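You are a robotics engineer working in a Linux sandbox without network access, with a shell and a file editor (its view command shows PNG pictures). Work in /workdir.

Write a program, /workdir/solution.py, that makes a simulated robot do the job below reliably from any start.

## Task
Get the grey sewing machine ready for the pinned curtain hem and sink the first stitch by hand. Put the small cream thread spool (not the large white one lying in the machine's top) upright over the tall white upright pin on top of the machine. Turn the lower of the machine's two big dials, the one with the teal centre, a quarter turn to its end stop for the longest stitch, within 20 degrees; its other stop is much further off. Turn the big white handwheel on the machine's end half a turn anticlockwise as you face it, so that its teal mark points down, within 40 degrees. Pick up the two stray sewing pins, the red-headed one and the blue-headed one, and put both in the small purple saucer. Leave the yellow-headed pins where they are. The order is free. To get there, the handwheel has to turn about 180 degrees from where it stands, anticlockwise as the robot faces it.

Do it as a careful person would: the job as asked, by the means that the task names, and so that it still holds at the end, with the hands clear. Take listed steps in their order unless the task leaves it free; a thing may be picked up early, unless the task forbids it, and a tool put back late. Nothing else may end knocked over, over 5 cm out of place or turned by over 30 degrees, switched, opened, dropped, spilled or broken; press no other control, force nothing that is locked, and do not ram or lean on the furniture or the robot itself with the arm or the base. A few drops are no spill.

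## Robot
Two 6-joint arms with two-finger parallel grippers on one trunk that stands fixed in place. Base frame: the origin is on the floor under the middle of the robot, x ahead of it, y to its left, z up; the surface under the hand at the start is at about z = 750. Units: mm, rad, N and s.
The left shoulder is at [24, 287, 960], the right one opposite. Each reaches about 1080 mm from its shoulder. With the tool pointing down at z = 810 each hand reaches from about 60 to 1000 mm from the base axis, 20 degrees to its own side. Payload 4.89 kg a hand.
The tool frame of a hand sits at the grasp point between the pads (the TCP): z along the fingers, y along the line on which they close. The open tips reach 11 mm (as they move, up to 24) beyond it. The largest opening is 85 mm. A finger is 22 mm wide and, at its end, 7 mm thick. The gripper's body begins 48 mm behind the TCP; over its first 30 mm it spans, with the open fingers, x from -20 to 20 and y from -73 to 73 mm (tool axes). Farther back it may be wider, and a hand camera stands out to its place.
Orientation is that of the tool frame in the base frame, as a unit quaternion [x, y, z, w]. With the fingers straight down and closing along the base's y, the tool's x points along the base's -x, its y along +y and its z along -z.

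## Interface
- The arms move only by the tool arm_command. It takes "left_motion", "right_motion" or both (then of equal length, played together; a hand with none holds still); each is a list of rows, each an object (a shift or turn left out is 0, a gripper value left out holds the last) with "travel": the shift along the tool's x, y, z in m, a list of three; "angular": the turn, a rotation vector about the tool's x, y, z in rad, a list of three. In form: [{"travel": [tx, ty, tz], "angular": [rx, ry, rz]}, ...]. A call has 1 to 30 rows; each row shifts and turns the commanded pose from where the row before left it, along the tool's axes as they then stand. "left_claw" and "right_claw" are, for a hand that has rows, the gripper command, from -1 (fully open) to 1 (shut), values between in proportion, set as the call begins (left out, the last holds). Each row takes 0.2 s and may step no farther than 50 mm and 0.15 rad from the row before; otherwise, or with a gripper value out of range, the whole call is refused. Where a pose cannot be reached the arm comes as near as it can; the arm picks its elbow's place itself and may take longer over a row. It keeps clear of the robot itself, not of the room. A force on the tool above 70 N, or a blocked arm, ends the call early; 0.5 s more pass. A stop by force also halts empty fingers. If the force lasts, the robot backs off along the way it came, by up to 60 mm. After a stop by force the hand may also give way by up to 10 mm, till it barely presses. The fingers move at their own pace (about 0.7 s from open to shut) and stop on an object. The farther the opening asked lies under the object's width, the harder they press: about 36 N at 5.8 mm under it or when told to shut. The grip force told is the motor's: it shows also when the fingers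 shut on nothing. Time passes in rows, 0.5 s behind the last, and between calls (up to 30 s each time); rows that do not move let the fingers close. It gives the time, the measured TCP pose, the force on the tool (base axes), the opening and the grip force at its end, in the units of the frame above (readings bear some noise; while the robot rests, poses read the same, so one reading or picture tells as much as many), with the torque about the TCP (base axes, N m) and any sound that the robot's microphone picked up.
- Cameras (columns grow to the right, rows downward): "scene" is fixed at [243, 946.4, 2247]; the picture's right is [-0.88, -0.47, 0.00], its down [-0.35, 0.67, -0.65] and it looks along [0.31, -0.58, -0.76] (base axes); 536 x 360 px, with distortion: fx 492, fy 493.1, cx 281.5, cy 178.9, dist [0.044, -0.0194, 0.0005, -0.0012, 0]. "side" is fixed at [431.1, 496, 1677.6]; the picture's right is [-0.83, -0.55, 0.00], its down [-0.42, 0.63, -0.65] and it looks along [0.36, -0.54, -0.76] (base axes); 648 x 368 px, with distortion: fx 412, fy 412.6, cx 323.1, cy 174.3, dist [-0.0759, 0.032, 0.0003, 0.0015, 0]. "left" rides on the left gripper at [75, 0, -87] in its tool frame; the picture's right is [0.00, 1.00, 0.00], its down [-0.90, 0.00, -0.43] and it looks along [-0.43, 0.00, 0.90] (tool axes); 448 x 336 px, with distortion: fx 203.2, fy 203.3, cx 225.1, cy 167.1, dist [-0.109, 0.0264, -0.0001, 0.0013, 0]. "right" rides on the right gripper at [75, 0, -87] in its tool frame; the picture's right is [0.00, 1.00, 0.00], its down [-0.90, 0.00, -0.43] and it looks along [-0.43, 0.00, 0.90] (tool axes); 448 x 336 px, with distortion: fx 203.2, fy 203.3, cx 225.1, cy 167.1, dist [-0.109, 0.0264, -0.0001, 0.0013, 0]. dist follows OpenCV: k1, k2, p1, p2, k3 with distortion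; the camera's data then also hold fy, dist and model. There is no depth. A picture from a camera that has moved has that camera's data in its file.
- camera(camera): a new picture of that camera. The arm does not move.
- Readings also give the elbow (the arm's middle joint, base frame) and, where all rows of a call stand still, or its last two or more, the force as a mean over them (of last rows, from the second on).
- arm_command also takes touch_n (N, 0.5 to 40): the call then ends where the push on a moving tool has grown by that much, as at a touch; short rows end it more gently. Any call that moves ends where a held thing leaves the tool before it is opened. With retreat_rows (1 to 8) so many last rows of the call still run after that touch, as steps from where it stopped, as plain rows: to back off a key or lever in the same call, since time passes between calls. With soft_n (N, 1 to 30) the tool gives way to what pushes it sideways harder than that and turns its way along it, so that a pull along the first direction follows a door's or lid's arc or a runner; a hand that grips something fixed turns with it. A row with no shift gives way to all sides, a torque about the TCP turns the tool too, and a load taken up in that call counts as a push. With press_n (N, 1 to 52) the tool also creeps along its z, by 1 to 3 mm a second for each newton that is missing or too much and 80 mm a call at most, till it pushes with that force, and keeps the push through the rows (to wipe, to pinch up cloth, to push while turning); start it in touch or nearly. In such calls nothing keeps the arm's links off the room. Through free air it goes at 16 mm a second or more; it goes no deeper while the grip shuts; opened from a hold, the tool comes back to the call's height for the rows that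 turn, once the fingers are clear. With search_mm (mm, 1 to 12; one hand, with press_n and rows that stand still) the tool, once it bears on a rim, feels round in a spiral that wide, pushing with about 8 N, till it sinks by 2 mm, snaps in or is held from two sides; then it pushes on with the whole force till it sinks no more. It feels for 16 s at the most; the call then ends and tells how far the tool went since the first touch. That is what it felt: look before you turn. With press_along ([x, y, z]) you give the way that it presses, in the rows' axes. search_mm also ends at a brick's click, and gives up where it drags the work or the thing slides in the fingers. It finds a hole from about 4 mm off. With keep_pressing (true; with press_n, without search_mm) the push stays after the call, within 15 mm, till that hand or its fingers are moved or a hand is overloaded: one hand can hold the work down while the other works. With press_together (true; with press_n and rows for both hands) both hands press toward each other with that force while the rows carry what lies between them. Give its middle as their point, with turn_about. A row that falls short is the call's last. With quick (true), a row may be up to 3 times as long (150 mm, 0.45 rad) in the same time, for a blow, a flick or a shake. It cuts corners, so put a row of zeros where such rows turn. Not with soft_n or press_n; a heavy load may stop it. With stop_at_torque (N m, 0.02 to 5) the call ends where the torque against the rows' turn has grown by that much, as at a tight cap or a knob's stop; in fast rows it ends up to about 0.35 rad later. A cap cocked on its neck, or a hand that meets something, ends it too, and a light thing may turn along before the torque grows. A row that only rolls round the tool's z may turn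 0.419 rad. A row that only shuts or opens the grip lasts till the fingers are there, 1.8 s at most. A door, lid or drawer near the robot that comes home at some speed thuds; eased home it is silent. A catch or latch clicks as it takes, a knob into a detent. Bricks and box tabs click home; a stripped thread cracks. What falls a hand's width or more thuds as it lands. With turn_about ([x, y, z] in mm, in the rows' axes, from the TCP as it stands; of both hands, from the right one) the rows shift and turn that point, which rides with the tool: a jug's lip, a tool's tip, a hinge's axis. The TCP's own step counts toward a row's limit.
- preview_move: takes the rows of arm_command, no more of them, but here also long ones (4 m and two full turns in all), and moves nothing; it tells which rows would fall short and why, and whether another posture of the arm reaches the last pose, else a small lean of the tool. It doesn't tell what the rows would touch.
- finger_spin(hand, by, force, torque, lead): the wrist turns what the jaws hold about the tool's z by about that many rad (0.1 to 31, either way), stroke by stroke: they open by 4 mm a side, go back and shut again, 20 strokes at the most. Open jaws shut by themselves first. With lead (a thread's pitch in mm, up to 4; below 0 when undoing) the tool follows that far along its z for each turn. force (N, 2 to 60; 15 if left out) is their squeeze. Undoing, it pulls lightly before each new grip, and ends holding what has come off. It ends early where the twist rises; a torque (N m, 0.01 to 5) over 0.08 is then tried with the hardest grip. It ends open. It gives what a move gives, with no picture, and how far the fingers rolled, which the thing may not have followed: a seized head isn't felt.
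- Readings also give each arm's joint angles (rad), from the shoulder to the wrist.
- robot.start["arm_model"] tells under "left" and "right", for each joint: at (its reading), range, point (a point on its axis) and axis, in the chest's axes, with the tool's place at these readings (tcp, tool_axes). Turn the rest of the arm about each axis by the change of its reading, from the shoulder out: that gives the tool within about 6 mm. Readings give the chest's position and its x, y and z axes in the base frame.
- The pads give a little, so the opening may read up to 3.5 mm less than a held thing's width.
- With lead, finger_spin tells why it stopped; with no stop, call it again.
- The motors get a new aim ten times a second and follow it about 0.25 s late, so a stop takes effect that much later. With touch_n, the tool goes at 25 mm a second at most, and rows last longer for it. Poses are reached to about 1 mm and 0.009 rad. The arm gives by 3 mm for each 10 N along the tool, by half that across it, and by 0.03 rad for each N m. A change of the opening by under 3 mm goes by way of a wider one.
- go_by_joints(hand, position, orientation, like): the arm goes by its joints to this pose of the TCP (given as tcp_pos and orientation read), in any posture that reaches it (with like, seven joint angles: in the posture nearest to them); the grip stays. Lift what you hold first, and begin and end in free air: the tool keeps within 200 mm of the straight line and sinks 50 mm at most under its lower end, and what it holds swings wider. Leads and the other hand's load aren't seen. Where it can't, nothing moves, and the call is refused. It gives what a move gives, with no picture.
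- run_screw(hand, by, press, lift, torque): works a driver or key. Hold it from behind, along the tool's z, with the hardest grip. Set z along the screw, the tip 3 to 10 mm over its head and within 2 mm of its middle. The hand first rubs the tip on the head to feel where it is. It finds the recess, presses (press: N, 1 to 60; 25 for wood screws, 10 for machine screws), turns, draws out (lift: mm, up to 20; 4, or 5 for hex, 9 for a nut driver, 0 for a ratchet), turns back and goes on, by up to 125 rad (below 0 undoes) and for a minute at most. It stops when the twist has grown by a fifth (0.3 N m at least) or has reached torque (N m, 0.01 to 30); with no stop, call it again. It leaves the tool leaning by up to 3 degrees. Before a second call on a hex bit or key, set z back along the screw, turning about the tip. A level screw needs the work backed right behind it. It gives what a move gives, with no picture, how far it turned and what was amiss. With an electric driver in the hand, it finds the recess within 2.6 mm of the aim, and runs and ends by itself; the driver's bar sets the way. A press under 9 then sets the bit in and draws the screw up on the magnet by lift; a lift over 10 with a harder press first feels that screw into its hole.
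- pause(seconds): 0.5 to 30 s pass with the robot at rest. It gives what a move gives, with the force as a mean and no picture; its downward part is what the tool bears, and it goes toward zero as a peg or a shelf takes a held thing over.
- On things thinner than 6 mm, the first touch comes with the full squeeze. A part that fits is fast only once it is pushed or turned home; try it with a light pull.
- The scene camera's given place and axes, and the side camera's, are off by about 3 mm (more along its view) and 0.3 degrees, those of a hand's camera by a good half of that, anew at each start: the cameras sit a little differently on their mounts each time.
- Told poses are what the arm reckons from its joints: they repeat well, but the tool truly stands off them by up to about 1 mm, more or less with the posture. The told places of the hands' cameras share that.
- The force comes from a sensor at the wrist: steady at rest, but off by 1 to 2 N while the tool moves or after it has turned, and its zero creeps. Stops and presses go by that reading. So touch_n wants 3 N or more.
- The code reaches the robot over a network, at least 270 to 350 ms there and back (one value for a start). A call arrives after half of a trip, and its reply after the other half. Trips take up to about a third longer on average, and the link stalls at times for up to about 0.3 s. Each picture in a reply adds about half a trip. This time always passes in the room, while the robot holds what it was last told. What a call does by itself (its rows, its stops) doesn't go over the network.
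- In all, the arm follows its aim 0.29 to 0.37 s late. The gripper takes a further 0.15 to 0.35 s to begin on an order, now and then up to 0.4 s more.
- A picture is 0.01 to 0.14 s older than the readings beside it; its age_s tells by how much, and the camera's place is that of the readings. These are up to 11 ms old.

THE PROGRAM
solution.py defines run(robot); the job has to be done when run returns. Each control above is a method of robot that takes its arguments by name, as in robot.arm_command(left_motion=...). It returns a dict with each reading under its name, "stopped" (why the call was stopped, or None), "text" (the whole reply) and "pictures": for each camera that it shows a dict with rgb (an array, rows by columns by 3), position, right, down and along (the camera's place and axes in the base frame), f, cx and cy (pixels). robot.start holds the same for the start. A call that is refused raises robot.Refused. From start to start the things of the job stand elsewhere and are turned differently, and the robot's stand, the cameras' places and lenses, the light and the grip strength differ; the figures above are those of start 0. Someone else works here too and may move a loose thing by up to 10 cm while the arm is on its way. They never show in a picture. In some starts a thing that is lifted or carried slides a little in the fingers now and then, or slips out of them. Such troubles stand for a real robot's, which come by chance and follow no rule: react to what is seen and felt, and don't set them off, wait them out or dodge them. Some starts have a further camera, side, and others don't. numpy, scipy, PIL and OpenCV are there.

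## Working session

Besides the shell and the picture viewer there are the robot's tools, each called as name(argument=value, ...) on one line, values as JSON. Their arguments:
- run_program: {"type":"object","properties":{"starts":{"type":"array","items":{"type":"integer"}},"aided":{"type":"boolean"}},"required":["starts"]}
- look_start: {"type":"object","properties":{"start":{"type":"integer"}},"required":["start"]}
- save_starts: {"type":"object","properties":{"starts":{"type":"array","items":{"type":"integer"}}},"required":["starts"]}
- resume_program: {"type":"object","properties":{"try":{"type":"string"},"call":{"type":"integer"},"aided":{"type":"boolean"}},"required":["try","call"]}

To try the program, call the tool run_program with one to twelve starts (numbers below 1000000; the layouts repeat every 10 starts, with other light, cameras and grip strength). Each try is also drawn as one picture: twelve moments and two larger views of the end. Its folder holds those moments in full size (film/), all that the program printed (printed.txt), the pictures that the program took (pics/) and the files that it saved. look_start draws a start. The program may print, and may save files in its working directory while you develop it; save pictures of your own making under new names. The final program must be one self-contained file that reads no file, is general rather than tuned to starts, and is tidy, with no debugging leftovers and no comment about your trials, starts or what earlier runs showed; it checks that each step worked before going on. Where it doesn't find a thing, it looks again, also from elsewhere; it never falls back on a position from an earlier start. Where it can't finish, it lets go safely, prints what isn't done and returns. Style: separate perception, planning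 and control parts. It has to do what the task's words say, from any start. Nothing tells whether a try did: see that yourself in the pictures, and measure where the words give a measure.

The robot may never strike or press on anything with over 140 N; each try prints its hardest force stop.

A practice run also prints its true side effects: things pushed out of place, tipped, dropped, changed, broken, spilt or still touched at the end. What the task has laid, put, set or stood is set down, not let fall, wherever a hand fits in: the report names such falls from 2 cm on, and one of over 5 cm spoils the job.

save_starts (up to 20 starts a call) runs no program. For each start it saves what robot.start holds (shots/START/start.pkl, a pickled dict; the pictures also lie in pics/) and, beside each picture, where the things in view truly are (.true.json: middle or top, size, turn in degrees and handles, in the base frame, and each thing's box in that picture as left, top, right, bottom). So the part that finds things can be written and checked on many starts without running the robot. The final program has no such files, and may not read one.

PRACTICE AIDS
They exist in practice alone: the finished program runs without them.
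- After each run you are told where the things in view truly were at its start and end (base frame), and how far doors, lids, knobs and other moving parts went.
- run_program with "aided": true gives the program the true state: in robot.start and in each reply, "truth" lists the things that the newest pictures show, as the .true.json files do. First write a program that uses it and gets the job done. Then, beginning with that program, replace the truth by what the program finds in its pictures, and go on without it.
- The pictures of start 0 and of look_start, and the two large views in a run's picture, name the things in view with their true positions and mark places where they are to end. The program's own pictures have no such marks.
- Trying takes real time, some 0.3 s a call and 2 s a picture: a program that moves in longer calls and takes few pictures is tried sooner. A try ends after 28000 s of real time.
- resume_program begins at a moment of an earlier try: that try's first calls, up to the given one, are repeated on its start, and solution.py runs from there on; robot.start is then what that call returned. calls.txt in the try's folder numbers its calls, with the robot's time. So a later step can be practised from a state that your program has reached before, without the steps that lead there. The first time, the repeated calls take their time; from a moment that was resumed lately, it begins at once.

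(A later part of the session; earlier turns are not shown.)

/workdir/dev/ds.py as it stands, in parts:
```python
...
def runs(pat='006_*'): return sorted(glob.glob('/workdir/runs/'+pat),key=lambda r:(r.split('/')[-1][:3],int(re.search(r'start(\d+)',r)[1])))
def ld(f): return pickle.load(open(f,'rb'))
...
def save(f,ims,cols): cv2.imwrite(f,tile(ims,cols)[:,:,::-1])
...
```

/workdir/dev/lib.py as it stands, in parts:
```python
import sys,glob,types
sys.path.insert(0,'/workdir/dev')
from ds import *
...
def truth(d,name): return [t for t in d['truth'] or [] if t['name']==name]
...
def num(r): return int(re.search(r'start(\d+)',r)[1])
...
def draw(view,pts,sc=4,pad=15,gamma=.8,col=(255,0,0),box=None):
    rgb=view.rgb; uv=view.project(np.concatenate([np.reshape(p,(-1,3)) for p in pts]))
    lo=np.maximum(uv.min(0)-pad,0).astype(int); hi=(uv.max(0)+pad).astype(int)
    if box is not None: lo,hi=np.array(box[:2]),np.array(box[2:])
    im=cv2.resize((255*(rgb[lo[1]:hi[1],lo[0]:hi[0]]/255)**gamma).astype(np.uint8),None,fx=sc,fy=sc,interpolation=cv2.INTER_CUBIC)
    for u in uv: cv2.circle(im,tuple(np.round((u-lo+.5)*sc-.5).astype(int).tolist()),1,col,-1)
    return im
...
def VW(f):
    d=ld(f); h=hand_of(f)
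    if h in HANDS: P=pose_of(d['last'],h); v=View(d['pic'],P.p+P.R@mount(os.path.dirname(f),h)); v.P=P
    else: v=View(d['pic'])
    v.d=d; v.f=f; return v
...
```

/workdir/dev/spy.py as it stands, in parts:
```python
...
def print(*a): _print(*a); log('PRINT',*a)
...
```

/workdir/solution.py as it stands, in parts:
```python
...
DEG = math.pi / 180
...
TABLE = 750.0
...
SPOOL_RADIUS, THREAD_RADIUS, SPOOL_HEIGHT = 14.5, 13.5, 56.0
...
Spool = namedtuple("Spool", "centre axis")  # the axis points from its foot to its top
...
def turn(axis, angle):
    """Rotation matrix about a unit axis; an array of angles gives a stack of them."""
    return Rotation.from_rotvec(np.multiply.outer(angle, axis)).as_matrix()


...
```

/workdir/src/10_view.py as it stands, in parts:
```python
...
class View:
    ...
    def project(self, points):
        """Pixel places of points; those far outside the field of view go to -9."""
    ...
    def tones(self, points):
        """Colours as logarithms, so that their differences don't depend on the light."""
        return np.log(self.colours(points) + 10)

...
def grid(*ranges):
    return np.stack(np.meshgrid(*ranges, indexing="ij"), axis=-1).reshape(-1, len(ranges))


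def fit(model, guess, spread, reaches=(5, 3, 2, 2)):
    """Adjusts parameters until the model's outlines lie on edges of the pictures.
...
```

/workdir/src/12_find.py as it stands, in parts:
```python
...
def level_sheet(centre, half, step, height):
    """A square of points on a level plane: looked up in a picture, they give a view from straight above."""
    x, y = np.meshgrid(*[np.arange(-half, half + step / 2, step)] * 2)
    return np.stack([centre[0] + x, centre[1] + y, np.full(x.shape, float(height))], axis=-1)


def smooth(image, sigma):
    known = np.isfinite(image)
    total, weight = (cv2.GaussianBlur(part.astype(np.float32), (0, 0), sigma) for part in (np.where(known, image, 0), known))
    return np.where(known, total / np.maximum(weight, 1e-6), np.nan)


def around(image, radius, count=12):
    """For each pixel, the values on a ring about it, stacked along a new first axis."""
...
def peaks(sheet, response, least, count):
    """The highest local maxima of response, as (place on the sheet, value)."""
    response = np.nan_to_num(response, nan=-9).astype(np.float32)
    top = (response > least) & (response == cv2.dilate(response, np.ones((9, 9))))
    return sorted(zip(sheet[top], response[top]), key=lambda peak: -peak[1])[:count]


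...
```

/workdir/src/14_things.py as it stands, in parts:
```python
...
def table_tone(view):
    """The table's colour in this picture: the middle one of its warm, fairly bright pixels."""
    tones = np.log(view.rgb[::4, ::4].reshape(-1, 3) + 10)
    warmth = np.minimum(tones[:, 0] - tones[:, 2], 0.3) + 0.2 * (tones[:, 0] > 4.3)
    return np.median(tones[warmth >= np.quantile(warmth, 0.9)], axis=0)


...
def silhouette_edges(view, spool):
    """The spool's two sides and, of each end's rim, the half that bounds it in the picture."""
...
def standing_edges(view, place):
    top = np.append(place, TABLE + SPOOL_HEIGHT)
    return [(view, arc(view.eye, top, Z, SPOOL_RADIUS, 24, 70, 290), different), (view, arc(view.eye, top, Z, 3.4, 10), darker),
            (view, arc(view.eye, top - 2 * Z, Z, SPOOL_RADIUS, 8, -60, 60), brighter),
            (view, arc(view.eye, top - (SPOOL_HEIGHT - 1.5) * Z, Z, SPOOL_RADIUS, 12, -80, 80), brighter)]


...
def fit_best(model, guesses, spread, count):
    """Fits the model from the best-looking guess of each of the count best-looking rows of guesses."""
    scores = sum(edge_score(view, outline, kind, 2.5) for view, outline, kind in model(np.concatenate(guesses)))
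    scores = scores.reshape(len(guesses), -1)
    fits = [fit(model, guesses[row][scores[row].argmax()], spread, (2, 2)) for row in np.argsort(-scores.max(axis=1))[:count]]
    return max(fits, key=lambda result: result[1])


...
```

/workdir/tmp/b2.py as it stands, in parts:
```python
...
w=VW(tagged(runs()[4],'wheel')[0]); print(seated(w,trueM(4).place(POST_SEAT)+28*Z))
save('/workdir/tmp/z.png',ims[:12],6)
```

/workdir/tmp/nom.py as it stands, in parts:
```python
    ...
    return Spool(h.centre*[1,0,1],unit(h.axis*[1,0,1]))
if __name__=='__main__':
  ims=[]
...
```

run_program(starts=[10,11,12,13,15,16,17,18], aided=true)

```text
start 10: the program ran to its end; ended at 335 s after 183 calls; force stops 0; side effects: spool cream tipped; spool cream was dropped, not set down; thread spool was let fall 13 cm into its place; picture: runs/009_start10/film.png
truly, at the start (base frame, mm): thread spool middle [826.0, 1.0, 778.0], turned 138.0 degrees; upright spool pin top [822.0, -282.0, 1038.0], turned 170.0 degrees; stitch length dial middle [873.0, -191.0, 883.0], turned to 150.0 degrees (shut 0.0, open 240.0); handwheel middle [778.0, -239.0, 976.0], turned to 0.0 degrees (shut 0.0, open 360.0); small saucer middle [727.0, 45.0, 757.0], turned 98.0 degrees
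truly, at the end (base frame, mm): thread spool middle [797.0, -36.0, 765.0], turned 92.0 degrees; upright spool pin top [822.0, -282.0, 1038.0], turned 170.0 degrees; stitch length dial middle [873.0, -191.0, 883.0], turned to 150.0 degrees (shut 0.0, open 240.0); handwheel middle [778.0, -239.0, 976.0], turned to 0.0 degrees (shut 0.0, open 360.0); loose pin middle [801.0, 224.0, 751.0], turned 138.0 degrees; small saucer middle [727.0, 45.0, 757.0], turned 98.0 degrees; loose pin middle [762.0, 178.0, 751.0], turned -51.0 degrees; monitor middle [585.0, -430.0, 962.0], turned 90.0 degrees; monitor power button middle [415.0, -395.0, 888.0], slid to -0.0 (shut 0.0, open 2.0)
truly, parts that move: stitch length dial turns from 0 (shut) to 240 (open) degrees: 150 at the start, 150 to 150 on the way, 150 at the end; handwheel turns from 0 (shut) to 360 (open) degrees: 0 at the start, 0 to 0 on the way, 0 at the end; monitor power button slides from 0 (shut) to 2 (open) mm: -0 at the start, -0 to -0 on the way, -0 at the end; stitch dial turns from 0 (shut) to 180 (open) degrees: 0 at the start, 0 to 0 on the way, 0 at the end; stitch width wheel turns from 0 (shut) to 100 (open) degrees: 50 at the start, 50 to 50 on the way, 50 at the end; power switch turns from -14 (shut) to 14 (open) degrees: 14 at the start, 14 to 14 on the way, 14 at the end; needle position wheel turns from 0 (shut) to 100 (open) degrees: 50 at the start, 50 to 50 on the way, 50 at the end; thread tension wheel turns from 0 (shut) to 100 (open) degrees: 50 at the start, 50 to 50 on the way, 50 at the end
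Working on the spool on its pin: dropped on purpose
Working on the spool on its pin: the spool is nowhere to be seen
Working on the spool on its pin: the spool is nowhere to be seen
Working on the spool on its pin: the spool is nowhere to be seen
Working on the spool on its pin: the spool is nowhere to be seen
Working on the spool on its pin: the spool is nowhere to be seen
Working on the spool on its pin: the spool is nowhere to be seen
Working on the spool on its pin: the spool is nowhere to be seen
Not done: the spool on its pin, since the spool is nowhere to be seen
Done: the stitch length dial at its stop
Done: the handwheel's mark pointing down
Done: both stray pins in the saucer

start 11: the program ran to its end; ended at 325 s after 158 calls; force stops 0; side effects: spool cream tipped; spool cream was dropped, not set down; thread spool was let fall 9 cm into its place; picture: runs/009_start11/film.png
truly, at the start (base frame, mm): thread spool middle [681.0, 14.0, 778.0], turned 91.0 degrees; upright spool pin top [722.0, -382.0, 1038.0], turned 170.0 degrees; stitch length dial middle [773.0, -291.0, 883.0], turned to 150.0 degrees (shut 0.0, open 240.0); handwheel middle [678.0, -339.0, 976.0], turned to 0.0 degrees (shut 0.0, open 360.0); small saucer middle [598.0, 104.0, 757.0], turned 163.0 degrees; winder spindle middle [728.0, -334.0, 1043.0], turned to -0.0 degrees (shut 0.0, open 360.0); monitor middle [485.0, -530.0, 962.0], turned 90.0 degrees; stitch width wheel middle [771.0, -336.0, 1022.0], turned to 50.0 degrees (shut 0.0, open 100.0); stitch dial middle [765.0, -290.0, 978.0], turned to 0.0 degrees (shut 0.0, open 180.0); large thread spool middle [812.0, -402.0, 1037.0], turned -100.0 degrees
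truly, at the end (base frame, mm): thread spool middle [664.0, -7.0, 765.0], turned 67.0 degrees; upright spool pin top [722.0, -382.0, 1038.0], turned 170.0 degrees; stitch length dial middle [773.0, -291.0, 883.0], turned to 150.0 degrees (shut 0.0, open 240.0); handwheel middle [678.0, -339.0, 976.0], turned to 0.0 degrees (shut 0.0, open 360.0); loose pin middle [804.0, 153.0, 751.0], turned -140.0 degrees; small saucer middle [598.0, 104.0, 757.0], turned 163.0 degrees; loose pin middle [705.0, 103.0, 751.0], turned 24.0 degrees; monitor middle [485.0, -530.0, 962.0], turned 90.0 degrees
truly, parts that move: stitch length dial turns from 0 (shut) to 240 (open) degrees: 150 at the start, 150 to 150 on the way, 150 at the end; handwheel turns from 0 (shut) to 360 (open) degrees: 0 at the start, 0 to 0 on the way, 0 at the end; winder spindle turns from 0 (shut) to 360 (open) degrees: -0 at the start, -0 to -0 on the way, -0 at the end; stitch width wheel turns from 0 (shut) to 100 (open) degrees: 50 at the start, 50 to 50 on the way, 50 at the end; stitch dial turns from 0 (shut) to 180 (open) degrees: 0 at the start, 0 to 0 on the way, 0 at the end; needle position wheel turns from 0 (shut) to 100 (open) degrees: 50 at the start, 50 to 50 on the way, 50 at the end; speed slider slides from 0 (shut) to 44 (open) mm: 22 at the start, 22 to 22 on the way, 22 at the end; thread tension wheel turns from 0 (shut) to 100 (open) degrees: 50 at the start, 50 to 50 on the way, 50 at the end
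Working on the spool on its pin: dropped on purpose
Working on the spool on its pin: the spool is nowhere to be seen
Working on the spool on its pin: the spool is nowhere to be seen
Working on the spool on its pin: the spool is nowhere to be seen
Working on the spool on its pin: the spool is nowhere to be seen
Working on the spool on its pin: the spool is nowhere to be seen
Working on the spool on its pin: the spool is nowhere to be seen
Working on the spool on its pin: the spool is nowhere to be seen
Not done: the spool on its pin, since the spool is nowhere to be seen
Done: the stitch length dial at its stop
Done: the handwheel's mark pointing down
Done: both stray pins in the saucer

start 12: the program ran to its end; ended at 129 s after 54 calls; force stops 0; side effects: none; picture: runs/009_start12/film.png
truly, at the start (base frame, mm): thread spool middle [851.0, 134.0, 778.0], turned -130.0 degrees; upright spool pin top [772.0, -332.0, 1038.0], turned 170.0 degrees; stitch length dial middle [823.0, -241.0, 883.0], turned to 150.0 degrees (shut 0.0, open 240.0); handwheel middle [728.0, -289.0, 976.0], turned to 0.0 degrees (shut 0.0, open 360.0); small saucer middle [942.0, 225.0, 757.0], turned 69.0 degrees; monitor middle [535.0, -480.0, 962.0], turned 90.0 degrees; winder spindle middle [778.0, -284.0, 1043.0], turned to -0.0 degrees (shut 0.0, open 360.0)
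truly, at the end (base frame, mm): thread spool middle [772.0, -332.0, 1066.0], turned -53.0 degrees; upright spool pin top [772.0, -332.0, 1038.0], turned 170.0 degrees; stitch length dial middle [823.0, -241.0, 883.0], turned to 150.0 degrees (shut 0.0, open 240.0); handwheel middle [728.0, -289.0, 976.0], turned to -0.0 degrees (shut 0.0, open 360.0); loose pin middle [832.0, 225.0, 751.0], turned 148.0 degrees; small saucer middle [942.0, 225.0, 757.0], turned 69.0 degrees; loose pin middle [714.0, 146.0, 751.0], turned -177.0 degrees; monitor middle [535.0, -480.0, 962.0], turned 90.0 degrees
truly, parts that move: stitch length dial turns from 0 (shut) to 240 (open) degrees: 150 at the start, 150 to 150 on the way, 150 at the end; handwheel turns from 0 (shut) to 360 (open) degrees: 0 at the start, 0 to 0 on the way, -0 at the end; winder spindle turns from 0 (shut) to 360 (open) degrees: -0 at the start, -0 to -0 on the way, 0 at the end; stitch dial turns from 0 (shut) to 180 (open) degrees: 0 at the start, 0 to 0 on the way, 0 at the end; stitch width wheel turns from 0 (shut) to 100 (open) degrees: 50 at the start, 50 to 50 on the way, 50 at the end; needle position wheel turns from 0 (shut) to 100 (open) degrees: 50 at the start, 50 to 50 on the way, 50 at the end; thread tension wheel turns from 0 (shut) to 100 (open) degrees: 50 at the start, 50 to 50 on the way, 50 at the end; remote button one slides from 0 (shut) to 2 (open) mm: -0 at the start, -0 to -0 on the way, -0 at the end
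Working on the spool on its pin: dropped on purpose
Done: the spool on its pin
Done: the stitch length dial at its stop
Done: the handwheel's mark pointing down
Done: both stray pins in the saucer

start 13: the program ran to its end; ended at 314 s after 159 calls; force stops 0; side effects: spool cream tipped; spool cream was dropped, not set down; thread spool was let fall 26 cm into its place; picture: runs/009_start13/film.png
truly, at the start (base frame, mm): thread spool middle [850.0, -10.0, 778.0], turned -89.0 degrees; upright spool pin top [822.0, -282.0, 1038.0], turned 170.0 degrees; stitch length dial middle [873.0, -191.0, 883.0], turned to 150.0 degrees (shut 0.0, open 240.0); handwheel middle [778.0, -239.0, 976.0], turned to 0.0 degrees (shut 0.0, open 360.0); small saucer middle [771.0, 67.0, 757.0], turned -150.0 degrees
truly, at the end (base frame, mm): thread spool middle [1084.0, 39.0, 766.0], turned -63.0 degrees; upright spool pin top [822.0, -282.0, 1038.0], turned 170.0 degrees; stitch length dial middle [873.0, -191.0, 883.0], turned to 150.0 degrees (shut 0.0, open 240.0); handwheel middle [778.0, -239.0, 976.0], turned to 0.0 degrees (shut 0.0, open 360.0); loose pin middle [828.0, 254.0, 751.0], turned -100.0 degrees; small saucer middle [771.0, 67.0, 757.0], turned -150.0 degrees; loose pin middle [772.0, 225.0, 751.0], turned 136.0 degrees; monitor middle [585.0, -430.0, 962.0], turned 90.0 degrees
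truly, parts that move: stitch length dial turns from 0 (shut) to 240 (open) degrees: 150 at the start, 150 to 150 on the way, 150 at the end; handwheel turns from 0 (shut) to 360 (open) degrees: 0 at the start, 0 to 0 on the way, 0 at the end; monitor power button slides from 0 (shut) to 2 (open) mm: -0 at the start, -0 to -0 on the way, -0 at the end; winder spindle turns from 0 (shut) to 360 (open) degrees: -0 at the start, -0 to -0 on the way, -0 at the end; stitch dial turns from 0 (shut) to 180 (open) degrees: 0 at the start, 0 to 0 on the way, 0 at the end; stitch width wheel turns from 0 (shut) to 100 (open) degrees: 50 at the start, 50 to 50 on the way, 50 at the end; needle position wheel turns from 0 (shut) to 100 (open) degrees: 50 at the start, 50 to 50 on the way, 50 at the end; thread tension wheel turns from 0 (shut) to 100 (open) degrees: 50 at the start, 50 to 50 on the way, 50 at the end
Working on the spool on its pin: dropped on purpose
Working on the spool on its pin: the spool is nowhere to be seen
Working on the spool on its pin: the spool is nowhere to be seen
Working on the spool on its pin: the spool is nowhere to be seen
Working on the spool on its pin: the spool is nowhere to be seen
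Working on the spool on its pin: the spool is nowhere to be seen
Working on the spool on its pin: the spool is nowhere to be seen
Working on the spool on its pin: the spool is nowhere to be seen
Not done: the spool on its pin, since the spool is nowhere to be seen
Done: the stitch length dial at its stop
Done: the handwheel's mark pointing down
Done: both stray pins in the saucer

start 15: the program ran to its end; ended at 73 s after 37 calls; force stops 0; side effects: spool cream tipped; spool cream was dropped, not set down; thread spool was let fall 35 cm into its place; picture: runs/009_start15/film.png
truly, at the start (base frame, mm): thread spool middle [876.0, 120.0, 778.0], turned 111.0 degrees; upright spool pin top [822.0, -282.0, 1038.0], turned 170.0 degrees; stitch length dial middle [873.0, -191.0, 883.0], turned to 150.0 degrees (shut 0.0, open 240.0); handwheel middle [778.0, -239.0, 976.0], turned to 0.0 degrees (shut 0.0, open 360.0); small saucer middle [704.0, -24.0, 757.0], turned 172.0 degrees
truly, at the end (base frame, mm): thread spool middle [914.0, -56.0, 765.0], turned 124.0 degrees; upright spool pin top [822.0, -282.0, 1038.0], turned 170.0 degrees; stitch length dial middle [873.0, -191.0, 883.0], turned to 150.0 degrees (shut 0.0, open 240.0); handwheel middle [778.0, -239.0, 976.0], turned to 0.0 degrees (shut 0.0, open 360.0); loose pin middle [805.0, 264.0, 751.0], turned -9.0 degrees; small saucer middle [704.0, -24.0, 757.0], turned 172.0 degrees; loose pin middle [764.0, 180.0, 751.0], turned -37.0 degrees; monitor middle [585.0, -430.0, 962.0], turned 90.0 degrees; monitor power button middle [415.0, -395.0, 888.0], slid to -0.0 (shut 0.0, open 2.0)
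truly, parts that move: stitch length dial turns from 0 (shut) to 240 (open) degrees: 150 at the start, 150 to 150 on the way, 150 at the end; handwheel turns from 0 (shut) to 360 (open) degrees: 0 at the start, 0 to 0 on the way, 0 at the end; monitor power button slides from 0 (shut) to 2 (open) mm: -0 at the start, -0 to -0 on the way, -0 at the end; winder spindle turns from 0 (shut) to 360 (open) degrees: -0 at the start, -0 to -0 on the way, -0 at the end; stitch dial turns from 0 (shut) to 180 (open) degrees: 0 at the start, 0 to 0 on the way, 0 at the end; stitch width wheel turns from 0 (shut) to 100 (open) degrees: 50 at the start, 50 to 50 on the way, 50 at the end; power switch turns from -14 (shut) to 14 (open) degrees: 14 at the start, 14 to 14 on the way, 14 at the end; needle position wheel turns from 0 (shut) to 100 (open) degrees: 50 at the start, 50 to 50 on the way, 50 at the end
Working on the spool on its pin: dropped on purpose
Working on the spool on its pin: it is out of reach
Working on the spool on its pin: it is out of reach
Working on the spool on its pin: it is out of reach
Working on the spool on its pin: it is out of reach
Working on the spool on its pin: it is out of reach
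Working on the spool on its pin: it is out of reach
Working on the spool on its pin: it is out of reach
Not done: the spool on its pin, since it is out of reach
Done: the stitch length dial at its stop
Done: the handwheel's mark pointing down
Done: both stray pins in the saucer

start 16: the program ran to its end; ended at 311 s after 160 calls; force stops 0; side effects: spool cream tipped; spool cream was dropped, not set down; picture: runs/009_start16/film.png
truly, at the start (base frame, mm): thread spool middle [799.0, 120.0, 778.0], turned 153.0 degrees; upright spool pin top [822.0, -282.0, 1038.0], turned 170.0 degrees; stitch length dial middle [873.0, -191.0, 883.0], turned to 150.0 degrees (shut 0.0, open 240.0); handwheel middle [778.0, -239.0, 976.0], turned to 0.0 degrees (shut 0.0, open 360.0); small saucer middle [710.0, -33.0, 757.0], turned 14.0 degrees
truly, at the end (base frame, mm): thread spool middle [784.0, 270.0, 765.0], turned 23.0 degrees; upright spool pin top [822.0, -282.0, 1038.0], turned 170.0 degrees; stitch length dial middle [873.0, -191.0, 883.0], turned to 150.0 degrees (shut 0.0, open 240.0); handwheel middle [778.0, -239.0, 976.0], turned to 0.0 degrees (shut 0.0, open 360.0); loose pin middle [841.0, 212.0, 751.0], turned -127.0 degrees; small saucer middle [710.0, -33.0, 757.0], turned 14.0 degrees; loose pin middle [757.0, 175.0, 751.0], turned -101.0 degrees; monitor middle [585.0, -430.0, 962.0], turned 90.0 degrees; monitor power button middle [415.0, -395.0, 888.0], slid to -0.0 (shut 0.0, open 2.0)
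truly, parts that move: stitch length dial turns from 0 (shut) to 240 (open) degrees: 150 at the start, 150 to 150 on the way, 150 at the end; handwheel turns from 0 (shut) to 360 (open) degrees: 0 at the start, 0 to 0 on the way, 0 at the end; monitor power button slides from 0 (shut) to 2 (open) mm: -0 at the start, -0 to -0 on the way, -0 at the end; winder spindle turns from 0 (shut) to 360 (open) degrees: -0 at the start, -0 to -0 on the way, -0 at the end; stitch dial turns from 0 (shut) to 180 (open) degrees: 0 at the start, 0 to 0 on the way, 0 at the end; stitch width wheel turns from 0 (shut) to 100 (open) degrees: 50 at the start, 50 to 50 on the way, 50 at the end; needle position wheel turns from 0 (shut) to 100 (open) degrees: 50 at the start, 50 to 50 on the way, 50 at the end; speed slider slides from 0 (shut) to 44 (open) mm: 22 at the start, 22 to 22 on the way, 22 at the end
Working on the spool on its pin: dropped on purpose
Working on the spool on its pin: the spool is nowhere to be seen
Working on the spool on its pin: the spool is nowhere to be seen
Working on the spool on its pin: the spool is nowhere to be seen
Working on the spool on its pin: the spool is nowhere to be seen
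Working on the spool on its pin: the spool is nowhere to be seen
Working on the spool on its pin: the spool is nowhere to be seen
Working on the spool on its pin: the spool is nowhere to be seen
Not done: the spool on its pin, since the spool is nowhere to be seen
Done: the stitch length dial at its stop
Done: the handwheel's mark pointing down
Done: both stray pins in the saucer

start 17: the program ran to its end; ended at 237 s after 134 calls; force stops 0; side effects: spool cream tipped; spool cream was dropped, not set down; thread spool was let fall 25 cm into its place; picture: runs/009_start17/film.png
truly, at the start (base frame, mm): thread spool middle [859.0, 66.0, 778.0], turned -145.0 degrees; upright spool pin top [872.0, -282.0, 1038.0], turned 170.0 degrees; stitch length dial middle [923.0, -191.0, 883.0], turned to 150.0 degrees (shut 0.0, open 240.0); handwheel middle [828.0, -239.0, 976.0], turned to 0.0 degrees (shut 0.0, open 360.0); small saucer middle [948.0, 118.0, 757.0], turned 62.0 degrees
truly, at the end (base frame, mm): thread spool middle [846.0, 1.0, 765.0], turned 16.0 degrees; upright spool pin top [872.0, -282.0, 1038.0], turned 170.0 degrees; stitch length dial middle [923.0, -191.0, 883.0], turned to 150.0 degrees (shut 0.0, open 240.0); handwheel middle [828.0, -239.0, 976.0], turned to 0.0 degrees (shut 0.0, open 360.0); loose pin middle [906.0, 282.0, 751.0], turned -66.0 degrees; small saucer middle [948.0, 118.0, 757.0], turned 62.0 degrees; loose pin middle [841.0, 182.0, 751.0], turned -98.0 degrees
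truly, parts that move: stitch length dial turns from 0 (shut) to 240 (open) degrees: 150 at the start, 150 to 150 on the way, 150 at the end; handwheel turns from 0 (shut) to 360 (open) degrees: 0 at the start, 0 to 0 on the way, 0 at the end; stitch dial turns from 0 (shut) to 180 (open) degrees: 0 at the start, 0 to 0 on the way, 0 at the end; stitch width wheel turns from 0 (shut) to 100 (open) degrees: 50 at the start, 50 to 50 on the way, 50 at the end; thread tension wheel turns from 0 (shut) to 100 (open) degrees: 50 at the start, 50 to 50 on the way, 50 at the end; reverse lever slides from 0 (shut) to 13 (open) mm: -0 at the start, -0 to -0 on the way, -0 at the end; presser foot lever turns from 0 (shut) to 70 (open) degrees: 0 at the start, 0 to 0 on the way, 0 at the end; winder spindle turns from 0 (shut) to 360 (open) degrees: -0 at the start, -0 to -0 on the way, -0 at the end
Working on the spool on its pin: the spool has moved
Working on the spool on its pin: the spool has moved
Working on the spool on its pin: dropped on purpose
Working on the spool on its pin: the spool is nowhere to be seen
Working on the spool on its pin: the spool is nowhere to be seen
Working on the spool on its pin: the spool is nowhere to be seen
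Working on the spool on its pin: the spool is nowhere to be seen
Working on the spool on its pin: the spool is nowhere to be seen
Not done: the spool on its pin, since the spool is nowhere to be seen
Done: the stitch length dial at its stop
Done: the handwheel's mark pointing down
Done: both stray pins in the saucer

start 18: the program ran to its end; ended at 297 s after 159 calls; force stops 0; side effects: spool cream tipped; spool cream was dropped, not set down; thread spool was let fall 30 cm into its place; picture: runs/009_start18/film.png
truly, at the start (base frame, mm): thread spool middle [831.0, -44.0, 778.0], turned -77.0 degrees; upright spool pin top [772.0, -332.0, 1038.0], turned 170.0 degrees; stitch length dial middle [823.0, -241.0, 883.0], turned to 150.0 degrees (shut 0.0, open 240.0); handwheel middle [728.0, -289.0, 976.0], turned to 0.0 degrees (shut 0.0, open 360.0); small saucer middle [745.0, 46.0, 757.0], turned -84.0 degrees; monitor middle [535.0, -480.0, 962.0], turned 90.0 degrees; winder spindle middle [779.0, -283.0, 1043.0], turned to -0.0 degrees (shut 0.0, open 360.0); monitor power button middle [365.0, -445.0, 888.0], slid to -0.0 (shut 0.0, open 2.0)
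truly, at the end (base frame, mm): thread spool middle [1079.0, -77.0, 765.0], turned -70.0 degrees; upright spool pin top [772.0, -332.0, 1038.0], turned 170.0 degrees; stitch length dial middle [823.0, -241.0, 883.0], turned to 150.0 degrees (shut 0.0, open 240.0); handwheel middle [728.0, -289.0, 976.0], turned to 0.0 degrees (shut 0.0, open 360.0); loose pin middle [805.0, 195.0, 751.0], turned 73.0 degrees; small saucer middle [745.0, 46.0, 757.0], turned -84.0 degrees; loose pin middle [694.0, 158.0, 751.0], turned 86.0 degrees; monitor middle [535.0, -480.0, 962.0], turned 90.0 degrees
truly, parts that move: stitch length dial turns from 0 (shut) to 240 (open) degrees: 150 at the start, 150 to 150 on the way, 150 at the end; handwheel turns from 0 (shut) to 360 (open) degrees: 0 at the start, 0 to 0 on the way, 0 at the end; winder spindle turns from 0 (shut) to 360 (open) degrees: -0 at the start, -0 to -0 on the way, -0 at the end; monitor power button slides from 0 (shut) to 2 (open) mm: -0 at the start, -0 to -0 on the way, -0 at the end; stitch dial turns from 0 (shut) to 180 (open) degrees: 0 at the start, 0 to 0 on the way, 0 at the end; stitch width wheel turns from 0 (shut) to 100 (open) degrees: 50 at the start, 50 to 50 on the way, 50 at the end; needle position wheel turns from 0 (shut) to 100 (open) degrees: 50 at the start, 50 to 50 on the way, 50 at the end; thread tension wheel turns from 0 (shut) to 100 (open) degrees: 50 at the start, 50 to 50 on the way, 50 at the end
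Working on the spool on its pin: dropped on purpose
Working on the spool on its pin: the spool is nowhere to be seen
Working on the spool on its pin: the spool is nowhere to be seen
Working on the spool on its pin: the spool is nowhere to be seen
Working on the spool on its pin: the spool is nowhere to be seen
Working on the spool on its pin: the spool is nowhere to be seen
Working on the spool on its pin: the spool is nowhere to be seen
Working on the spool on its pin: the spool is nowhere to be seen
Not done: the spool on its pin, since the spool is nowhere to be seen
Done: the stitch length dial at its stop
Done: the handwheel's mark pointing down
Done: both stray pins in the saucer
```

```bash
cd /workdir && cat > tmp/l.py <<'E'
import sys,time; sys.path.insert(0,'/workdir/dev')
from lib import *
def lying_set():
    out=[]
    for r in runs('009_*'):
        k=0
        for f in sorted(glob.glob(r+'/v*_*t.pkl'))[:20]:
            d=ld(f); t=truth(d,'thread spool')
            if t and t[0]['tilt']>60: out.append((r,f,t[0]))
    return out
if __name__=='__main__':
    ims=[]; cnt={}
    for r,f,t in lying_set():
        v=VW(f); c=np.array(t['centre']); u=v.project(c)
        if np.linalg.norm(c-v.eye)>330 or not(20<u[0]<428 and 20<u[1]<316): continue
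        cnt[r]=cnt.get(r,0)+1
        if cnt[r]>4: continue
        im=cv2.getRectSubPix(v.d['pic']['rgb'],(90,90),tuple(map(float,u))); im=cv2.resize(im,None,fx=3,fy=3,interpolation=cv2.INTER_CUBIC)
        cv2.putText(im,f'{num(r)} {os.path.basename(f)[:4]}',(2,12),0,.4,(255,255,0),1); ims.append(im); print(num(r),os.path.basename(f)[:4],t['centre'],t['yaw'],t['tilt'],end=' | ')
    save('/workdir/tmp/z.png',ims,6)
E
python3 tmp/l.py; grep -B7 -A1 'has moved' runs/009_start17/log.txt | cut -c1-150
```

```text
10 v019 [797.0, -36.0, 765.0] 92.0 90 | 10 v021 [797.0, -36.0, 765.0] 92.0 90 | 10 v023 [797.0, -36.0, 765.0] 92.0 90 | 10 v025 [797.0, -36.0, 765.0] 92.0 90 | 11 v019 [664.0, -7.0, 765.0] 67.0 90 | 11 v021 [664.0, -7.0, 765.0] 67.0 90 | 11 v023 [664.0, -7.0, 765.0] 67.0 90 | 11 v025 [664.0, -7.0, 765.0] 67.0 90 | 12 v020 [810.0, -37.0, 765.0] -94.0 90 | 12 v022 [810.0, -37.0, 765.0] -94.0 90 | 12 v024 [810.0, -37.0, 765.0] -94.0 90 | 12 v026 [810.0, -37.0, 765.0] -94.0 90 | 15 v020 [914.0, -56.0, 765.0] 124.0 90 | 15 v022 [914.0, -56.0, 765.0] 124.0 90 | 15 v024 [914.0, -56.0, 765.0] 124.0 90 | 15 v026 [914.0, -56.0, 765.0] 124.0 90 | 16 v026 [784.0, 270.0, 765.0] 23.0 90 | 16 v032 [784.0, 270.0, 765.0] 23.0 90 | 16 v038 [784.0, 270.0, 765.0] 23.0 90 | 16 v046 [784.0, 270.0, 765.0] 23.0 90 | 17 v031 [846.0, 1.0, 765.0] 16.0 90 | 17 v033 [846.0, 1.0, 765.0] 16.0 90 | 17 v035 [846.0, 1.0, 765.0] 16.0 90 | 17 v039 [846.0, 1.0, 765.0] 16.0 90 | # seek.inspect.see 10 [('spool', [859.0, 66.0, 778.0], -145.0, 0), ('aucer', [948.0, 118.0, 757.0], 62.0, 0)]
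     find_mount  [77.87, -0.25, -90.13]
     spool  [[859.58, 66.03, 778.0], [0.0, 0.0, 1.0]]
11 29.6 take.go R 5 {'claw': -0.41} [823.8, 48.8, 850.0] F [-0.1, -2.2, 1.7] T [0.23, 0.08, 0.13] w 60.4 0.1  
# take 12 [('spool', [859.0, 66.0, 778.0], -145.0, 0), ('aucer', [948.0, 118.0, 757.0], 62.0, 0)]
     spool  None
     spool  None
PRINT Working on the spool on its pin: the spool has moved
13 32.5 seek.scan.see.go R 5 {'claw': -1.0} [817.1, 40.8, 873.1] F [0.9, -1.1, 1.7] T [0.13, 0.17, 0.01] w 85.2 0.1  
--
15 34.2 seek.inspect.see.go R 1 {'claw': -1.0} [839.2, 53.2, 858.9] F [-0.2, -1.1, 2.9] T [0.12, 0.04, 0.02] w 85.2 0.1  
# seek.inspect.see 16 [('spool', [859.0, 66.0, 778.0], -145.0, 0), ('aucer', [948.0, 118.0, 757.0], 62.0, 0)]
     spool  [[859.49, 65.73, 778.0], [0.0, 0.0, 1.0]]
17 36.7 take.go R 5 {'claw': -0.41} [824.0, 49.0, 850.6] F [0.4, -2.0, 1.3] T [0.21, 0.12, 0.13] w 60.4 0.3  
# take 18 [('spool', [859.0, 66.0, 778.0], -145.0, 0), ('aucer', [948.0, 118.0, 757.0], 62.0, 0)]
     spool  None
     spool  None
PRINT Working on the spool on its pin: the spool has moved
19 39.6 seek.scan.see.go R 5 {'claw': -1.0} [817.2, 40.9, 872.6] F [0.6, -0.9, 1.8] T [0.1, 0.13, 0.0] w 85.2 0.0  
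```

View /workdir/tmp/z.png

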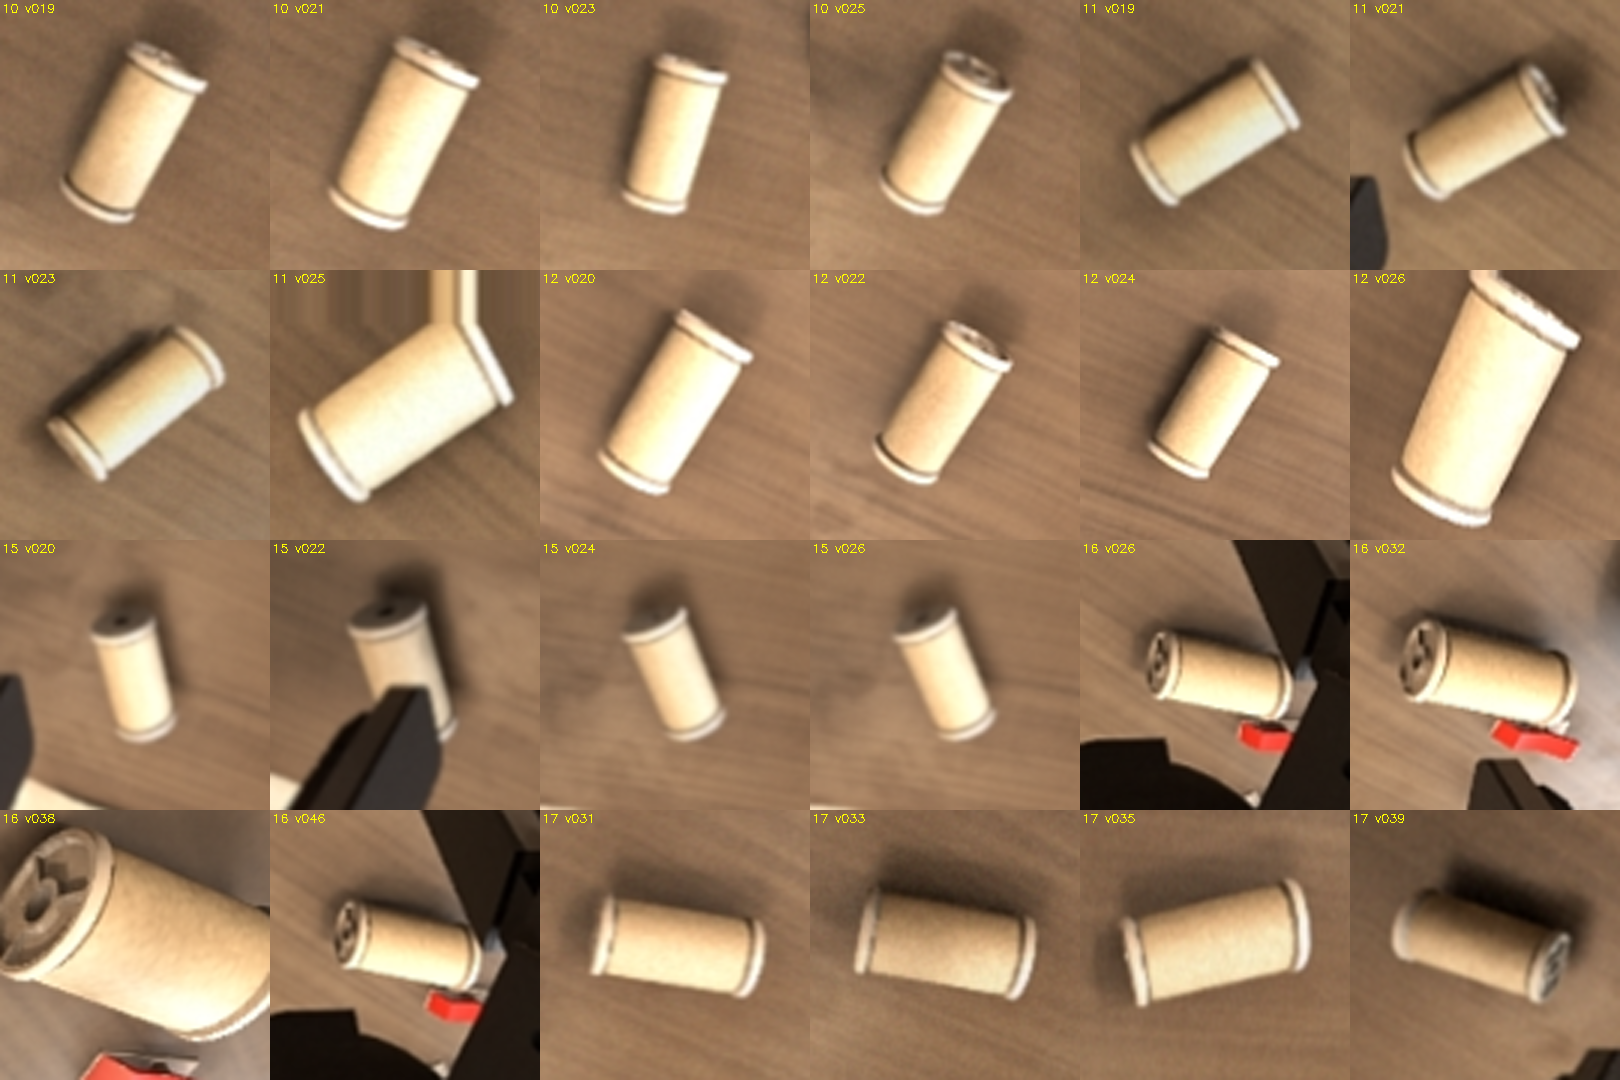

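```bash
cd /workdir && cat > tmp/l2.py <<'E'
import sys,time; sys.path[:0]=['/workdir/dev','/workdir/tmp']
from lib import *
def lying(place): return Spool(place * (X + Y) + (TABLE + SPOOL_RADIUS) * Z, turn(Z, place[..., 2]) @ X)
ims=[]
for f in ['009_start10/v019','009_start11/v019','009_start15/v020','009_start16/v032','009_start17/v039']:
    v=VW(glob.glob('/workdir/runs/'+f+'*')[0]); c=np.array(truth(v.d,'thread spool')[0]['centre'])
    sheet = level_sheet(c, 200, 2.0, TABLE + SPOOL_RADIUS); light = (v.tones(sheet) - table_tone(v)).mean(axis=-1); shifts = np.arange(-10, 11, 2.0)
    P=peaks(sheet, smooth(light, 4) - smooth(light, 12), 0.08, 40); k=np.argmin([np.linalg.norm(p-c) for p,_ in P]); middle=P[k][0]
    guesses = [grid(middle[0] + shifts, middle[1] + shifts, [azimuth * DEG]) for azimuth in range(0, 180, 10)]
    place, support = fit_best(lambda place: silhouette_edges(v, lying(place)), guesses, np.array([3, 3, 0.15]), 1)
    print(f,k,P[k],place.round(1),c,support)
    u=v.project(c).astype(int); ims.append(draw(v,[o.points for _,o,_ in silhouette_edges(v,lying(place))],sc=4,box=(max(u[0]-45,0),max(u[1]-45,0),u[0]+45,u[1]+45)))
for f in ['009_start17/v012','009_start17/v016','009_start16/v012','009_start10/v012','009_start11/v012']:
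    v=VW(glob.glob('/workdir/runs/'+f+'*')[0]); c=np.array(truth(v.d,'thread spool')[0]['centre'])
    sheet = level_sheet(c, 50, 1.5, TABLE + SPOOL_HEIGHT)
    light = smooth((v.tones(sheet) - table_tone(v)).mean(axis=-1), 0.8); face = np.sort(around(light, 6), axis=0)[1]
    print(f,[(p.round(),round(float(r),3)) for p,r in peaks(sheet, np.minimum(face, 0.5) * np.maximum(face - light, 0), 0.001, 2)],fit(lambda place: standing_edges(v, place), c[:2], np.full(2, 3.0), (3, 2)),table_tone(v))
    u=v.project(c).astype(int); ims.append(draw(v,[o.points for _,o,_ in standing_edges(v,c[:2])],sc=4,box=(max(u[0]-45,0),max(u[1]-45,0),u[0]+45,u[1]+45)))
save('/workdir/tmp/z.png',ims,5)
E
python3 tmp/l2.py
```

```text
009_start10/v019 1 (array([789. , -34. , 764.5]), np.float32(0.42254418)) [797.4 -36.5  -0. ] [797. -36. 765.] 0.6388888955116272
009_start11/v019 4 (array([658. ,  -1. , 764.5]), np.float32(0.4078542)) [663.6  -7.    2.7] [664.  -7. 765.] 0.9442729949951172
009_start15/v020 5 (array([912. , -58. , 764.5]), np.float32(0.4014501)) [ 9.145e+02 -5.590e+01  6.000e-01] [914. -56. 765.] 0.9147942662239075
009_start16/v032 1 (array([792. , 272. , 764.5]), np.float32(0.3836351)) [784.4 271.8   1.9] [784. 270. 765.] 0.6716163158416748
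009_start17/v039 5 (array([854. ,  11. , 764.5]), np.float32(0.36464748)) [8.466e+02 7.000e-01 1.900e+00] [846.   1. 765.] 0.8776454925537109
009_start17/v012 [(array([857.,  64., 806.]), 0.308), (array([860.,  76., 806.]), 0.073)] (array([858.66554628,  65.36443215]), 0.5783552527427673) [4.9697394 4.72019   4.4542136]
009_start17/v016 [(array([858.,  66., 806.]), 0.546), (array([910., 116., 806.]), 0.101)] (array([859.41262787,  65.66434361]), 0.8512951731681824) [4.97864   4.7295513 4.4611015]Traceback (most recent call last):
  File "/workdir/tmp/l2.py", line 14, in <module>
    v=VW(glob.glob('/workdir/runs/'+f+'*')[0]); c=np.array(truth(v.d,'thread spool')[0]['centre'])
         ~~~~~~~~~~~~~~~~~~~~~~~~~~~~~~~~~^^^
IndexError: list index out of range
```

View /workdir/tmp/z.png

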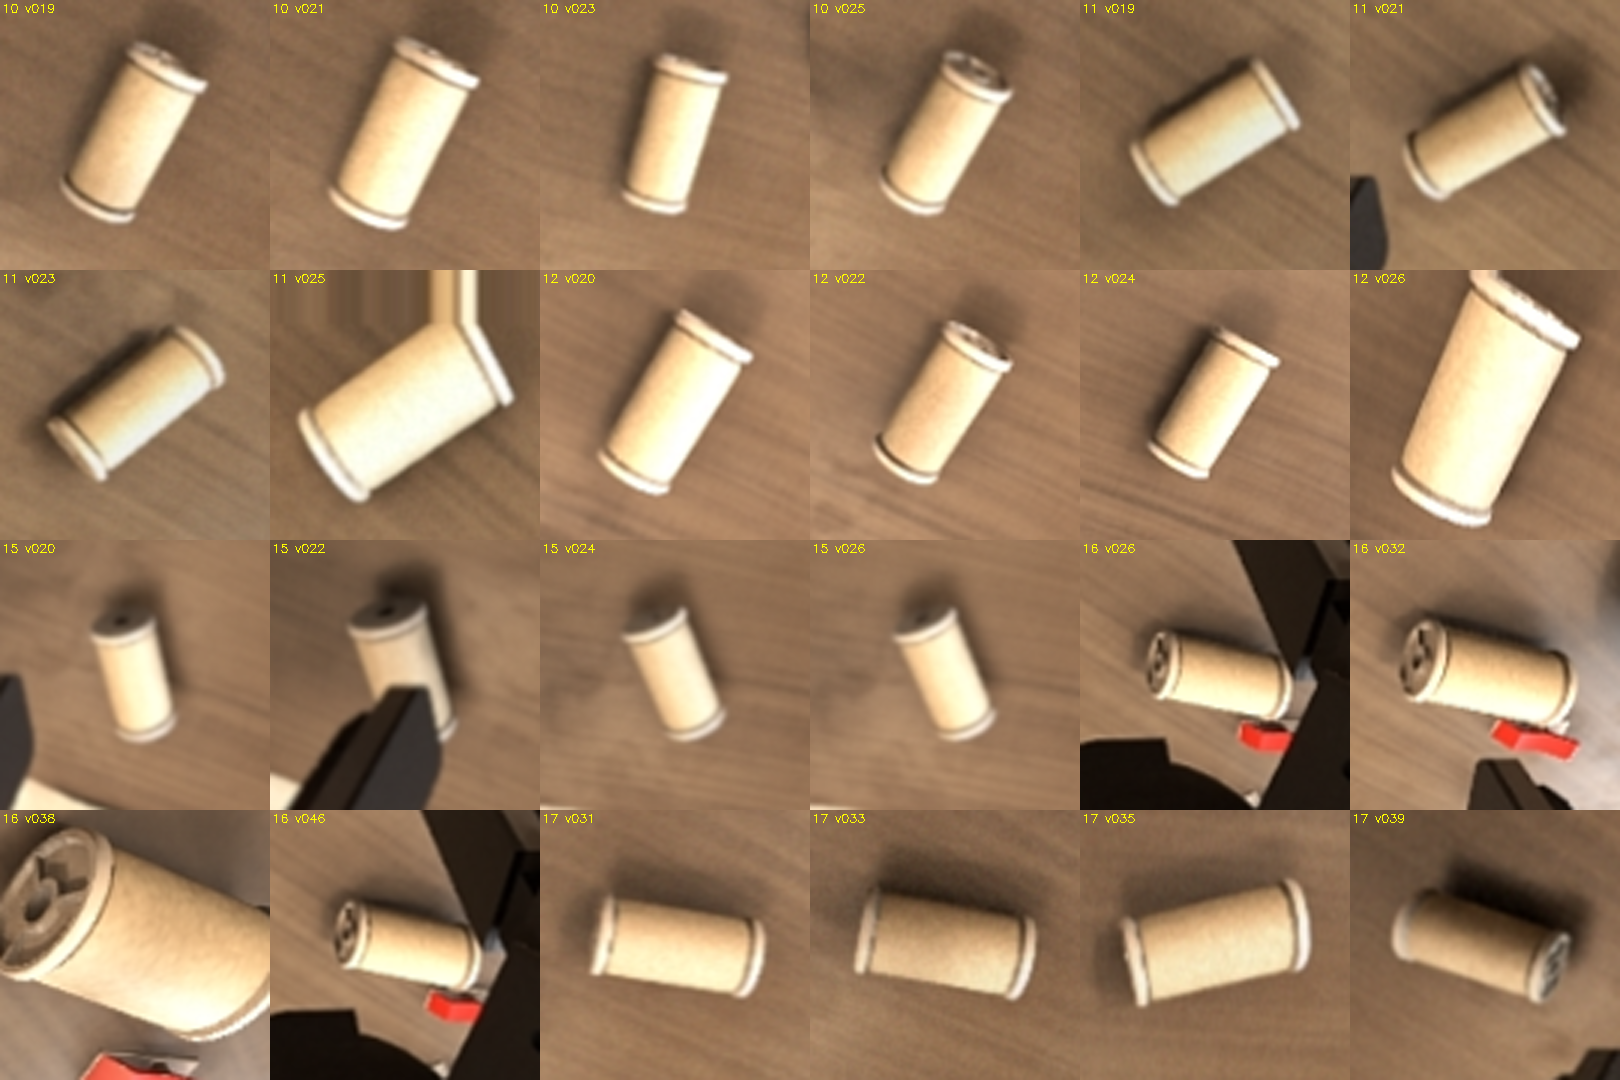

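```bash
cd /workdir && sed -i "s#'009_start16/v012','009_start10/v012','009_start11/v012'#'008_start4/v018','008_start0/v012','008_start4/v031'#" tmp/l2.py && python3 tmp/l2.py | tail -3
```

```text
008_start4/v018 [(array([986., 334., 806.]), 0.385), (array([937., 286., 806.]), 0.243)] (array([937.83106014, 286.33642119]), 0.876656711101532) [5.105106  4.8261476 4.5326757]
008_start0/v012 [(array([824.,   0., 806.]), 0.262), (array([820.,  48., 806.]), 0.024)] (array([825.16835807,   1.07806764]), 0.8791348338127136) [5.0170403 4.7244225 4.457229 ]
008_start4/v031 [(array([830., -23., 806.]), 0.302), (array([856.,  25., 806.]), 0.009)] (array([832.39885638, -23.56678513]), 0.867178201675415) [4.9082303 4.6497097 4.4010367]
```

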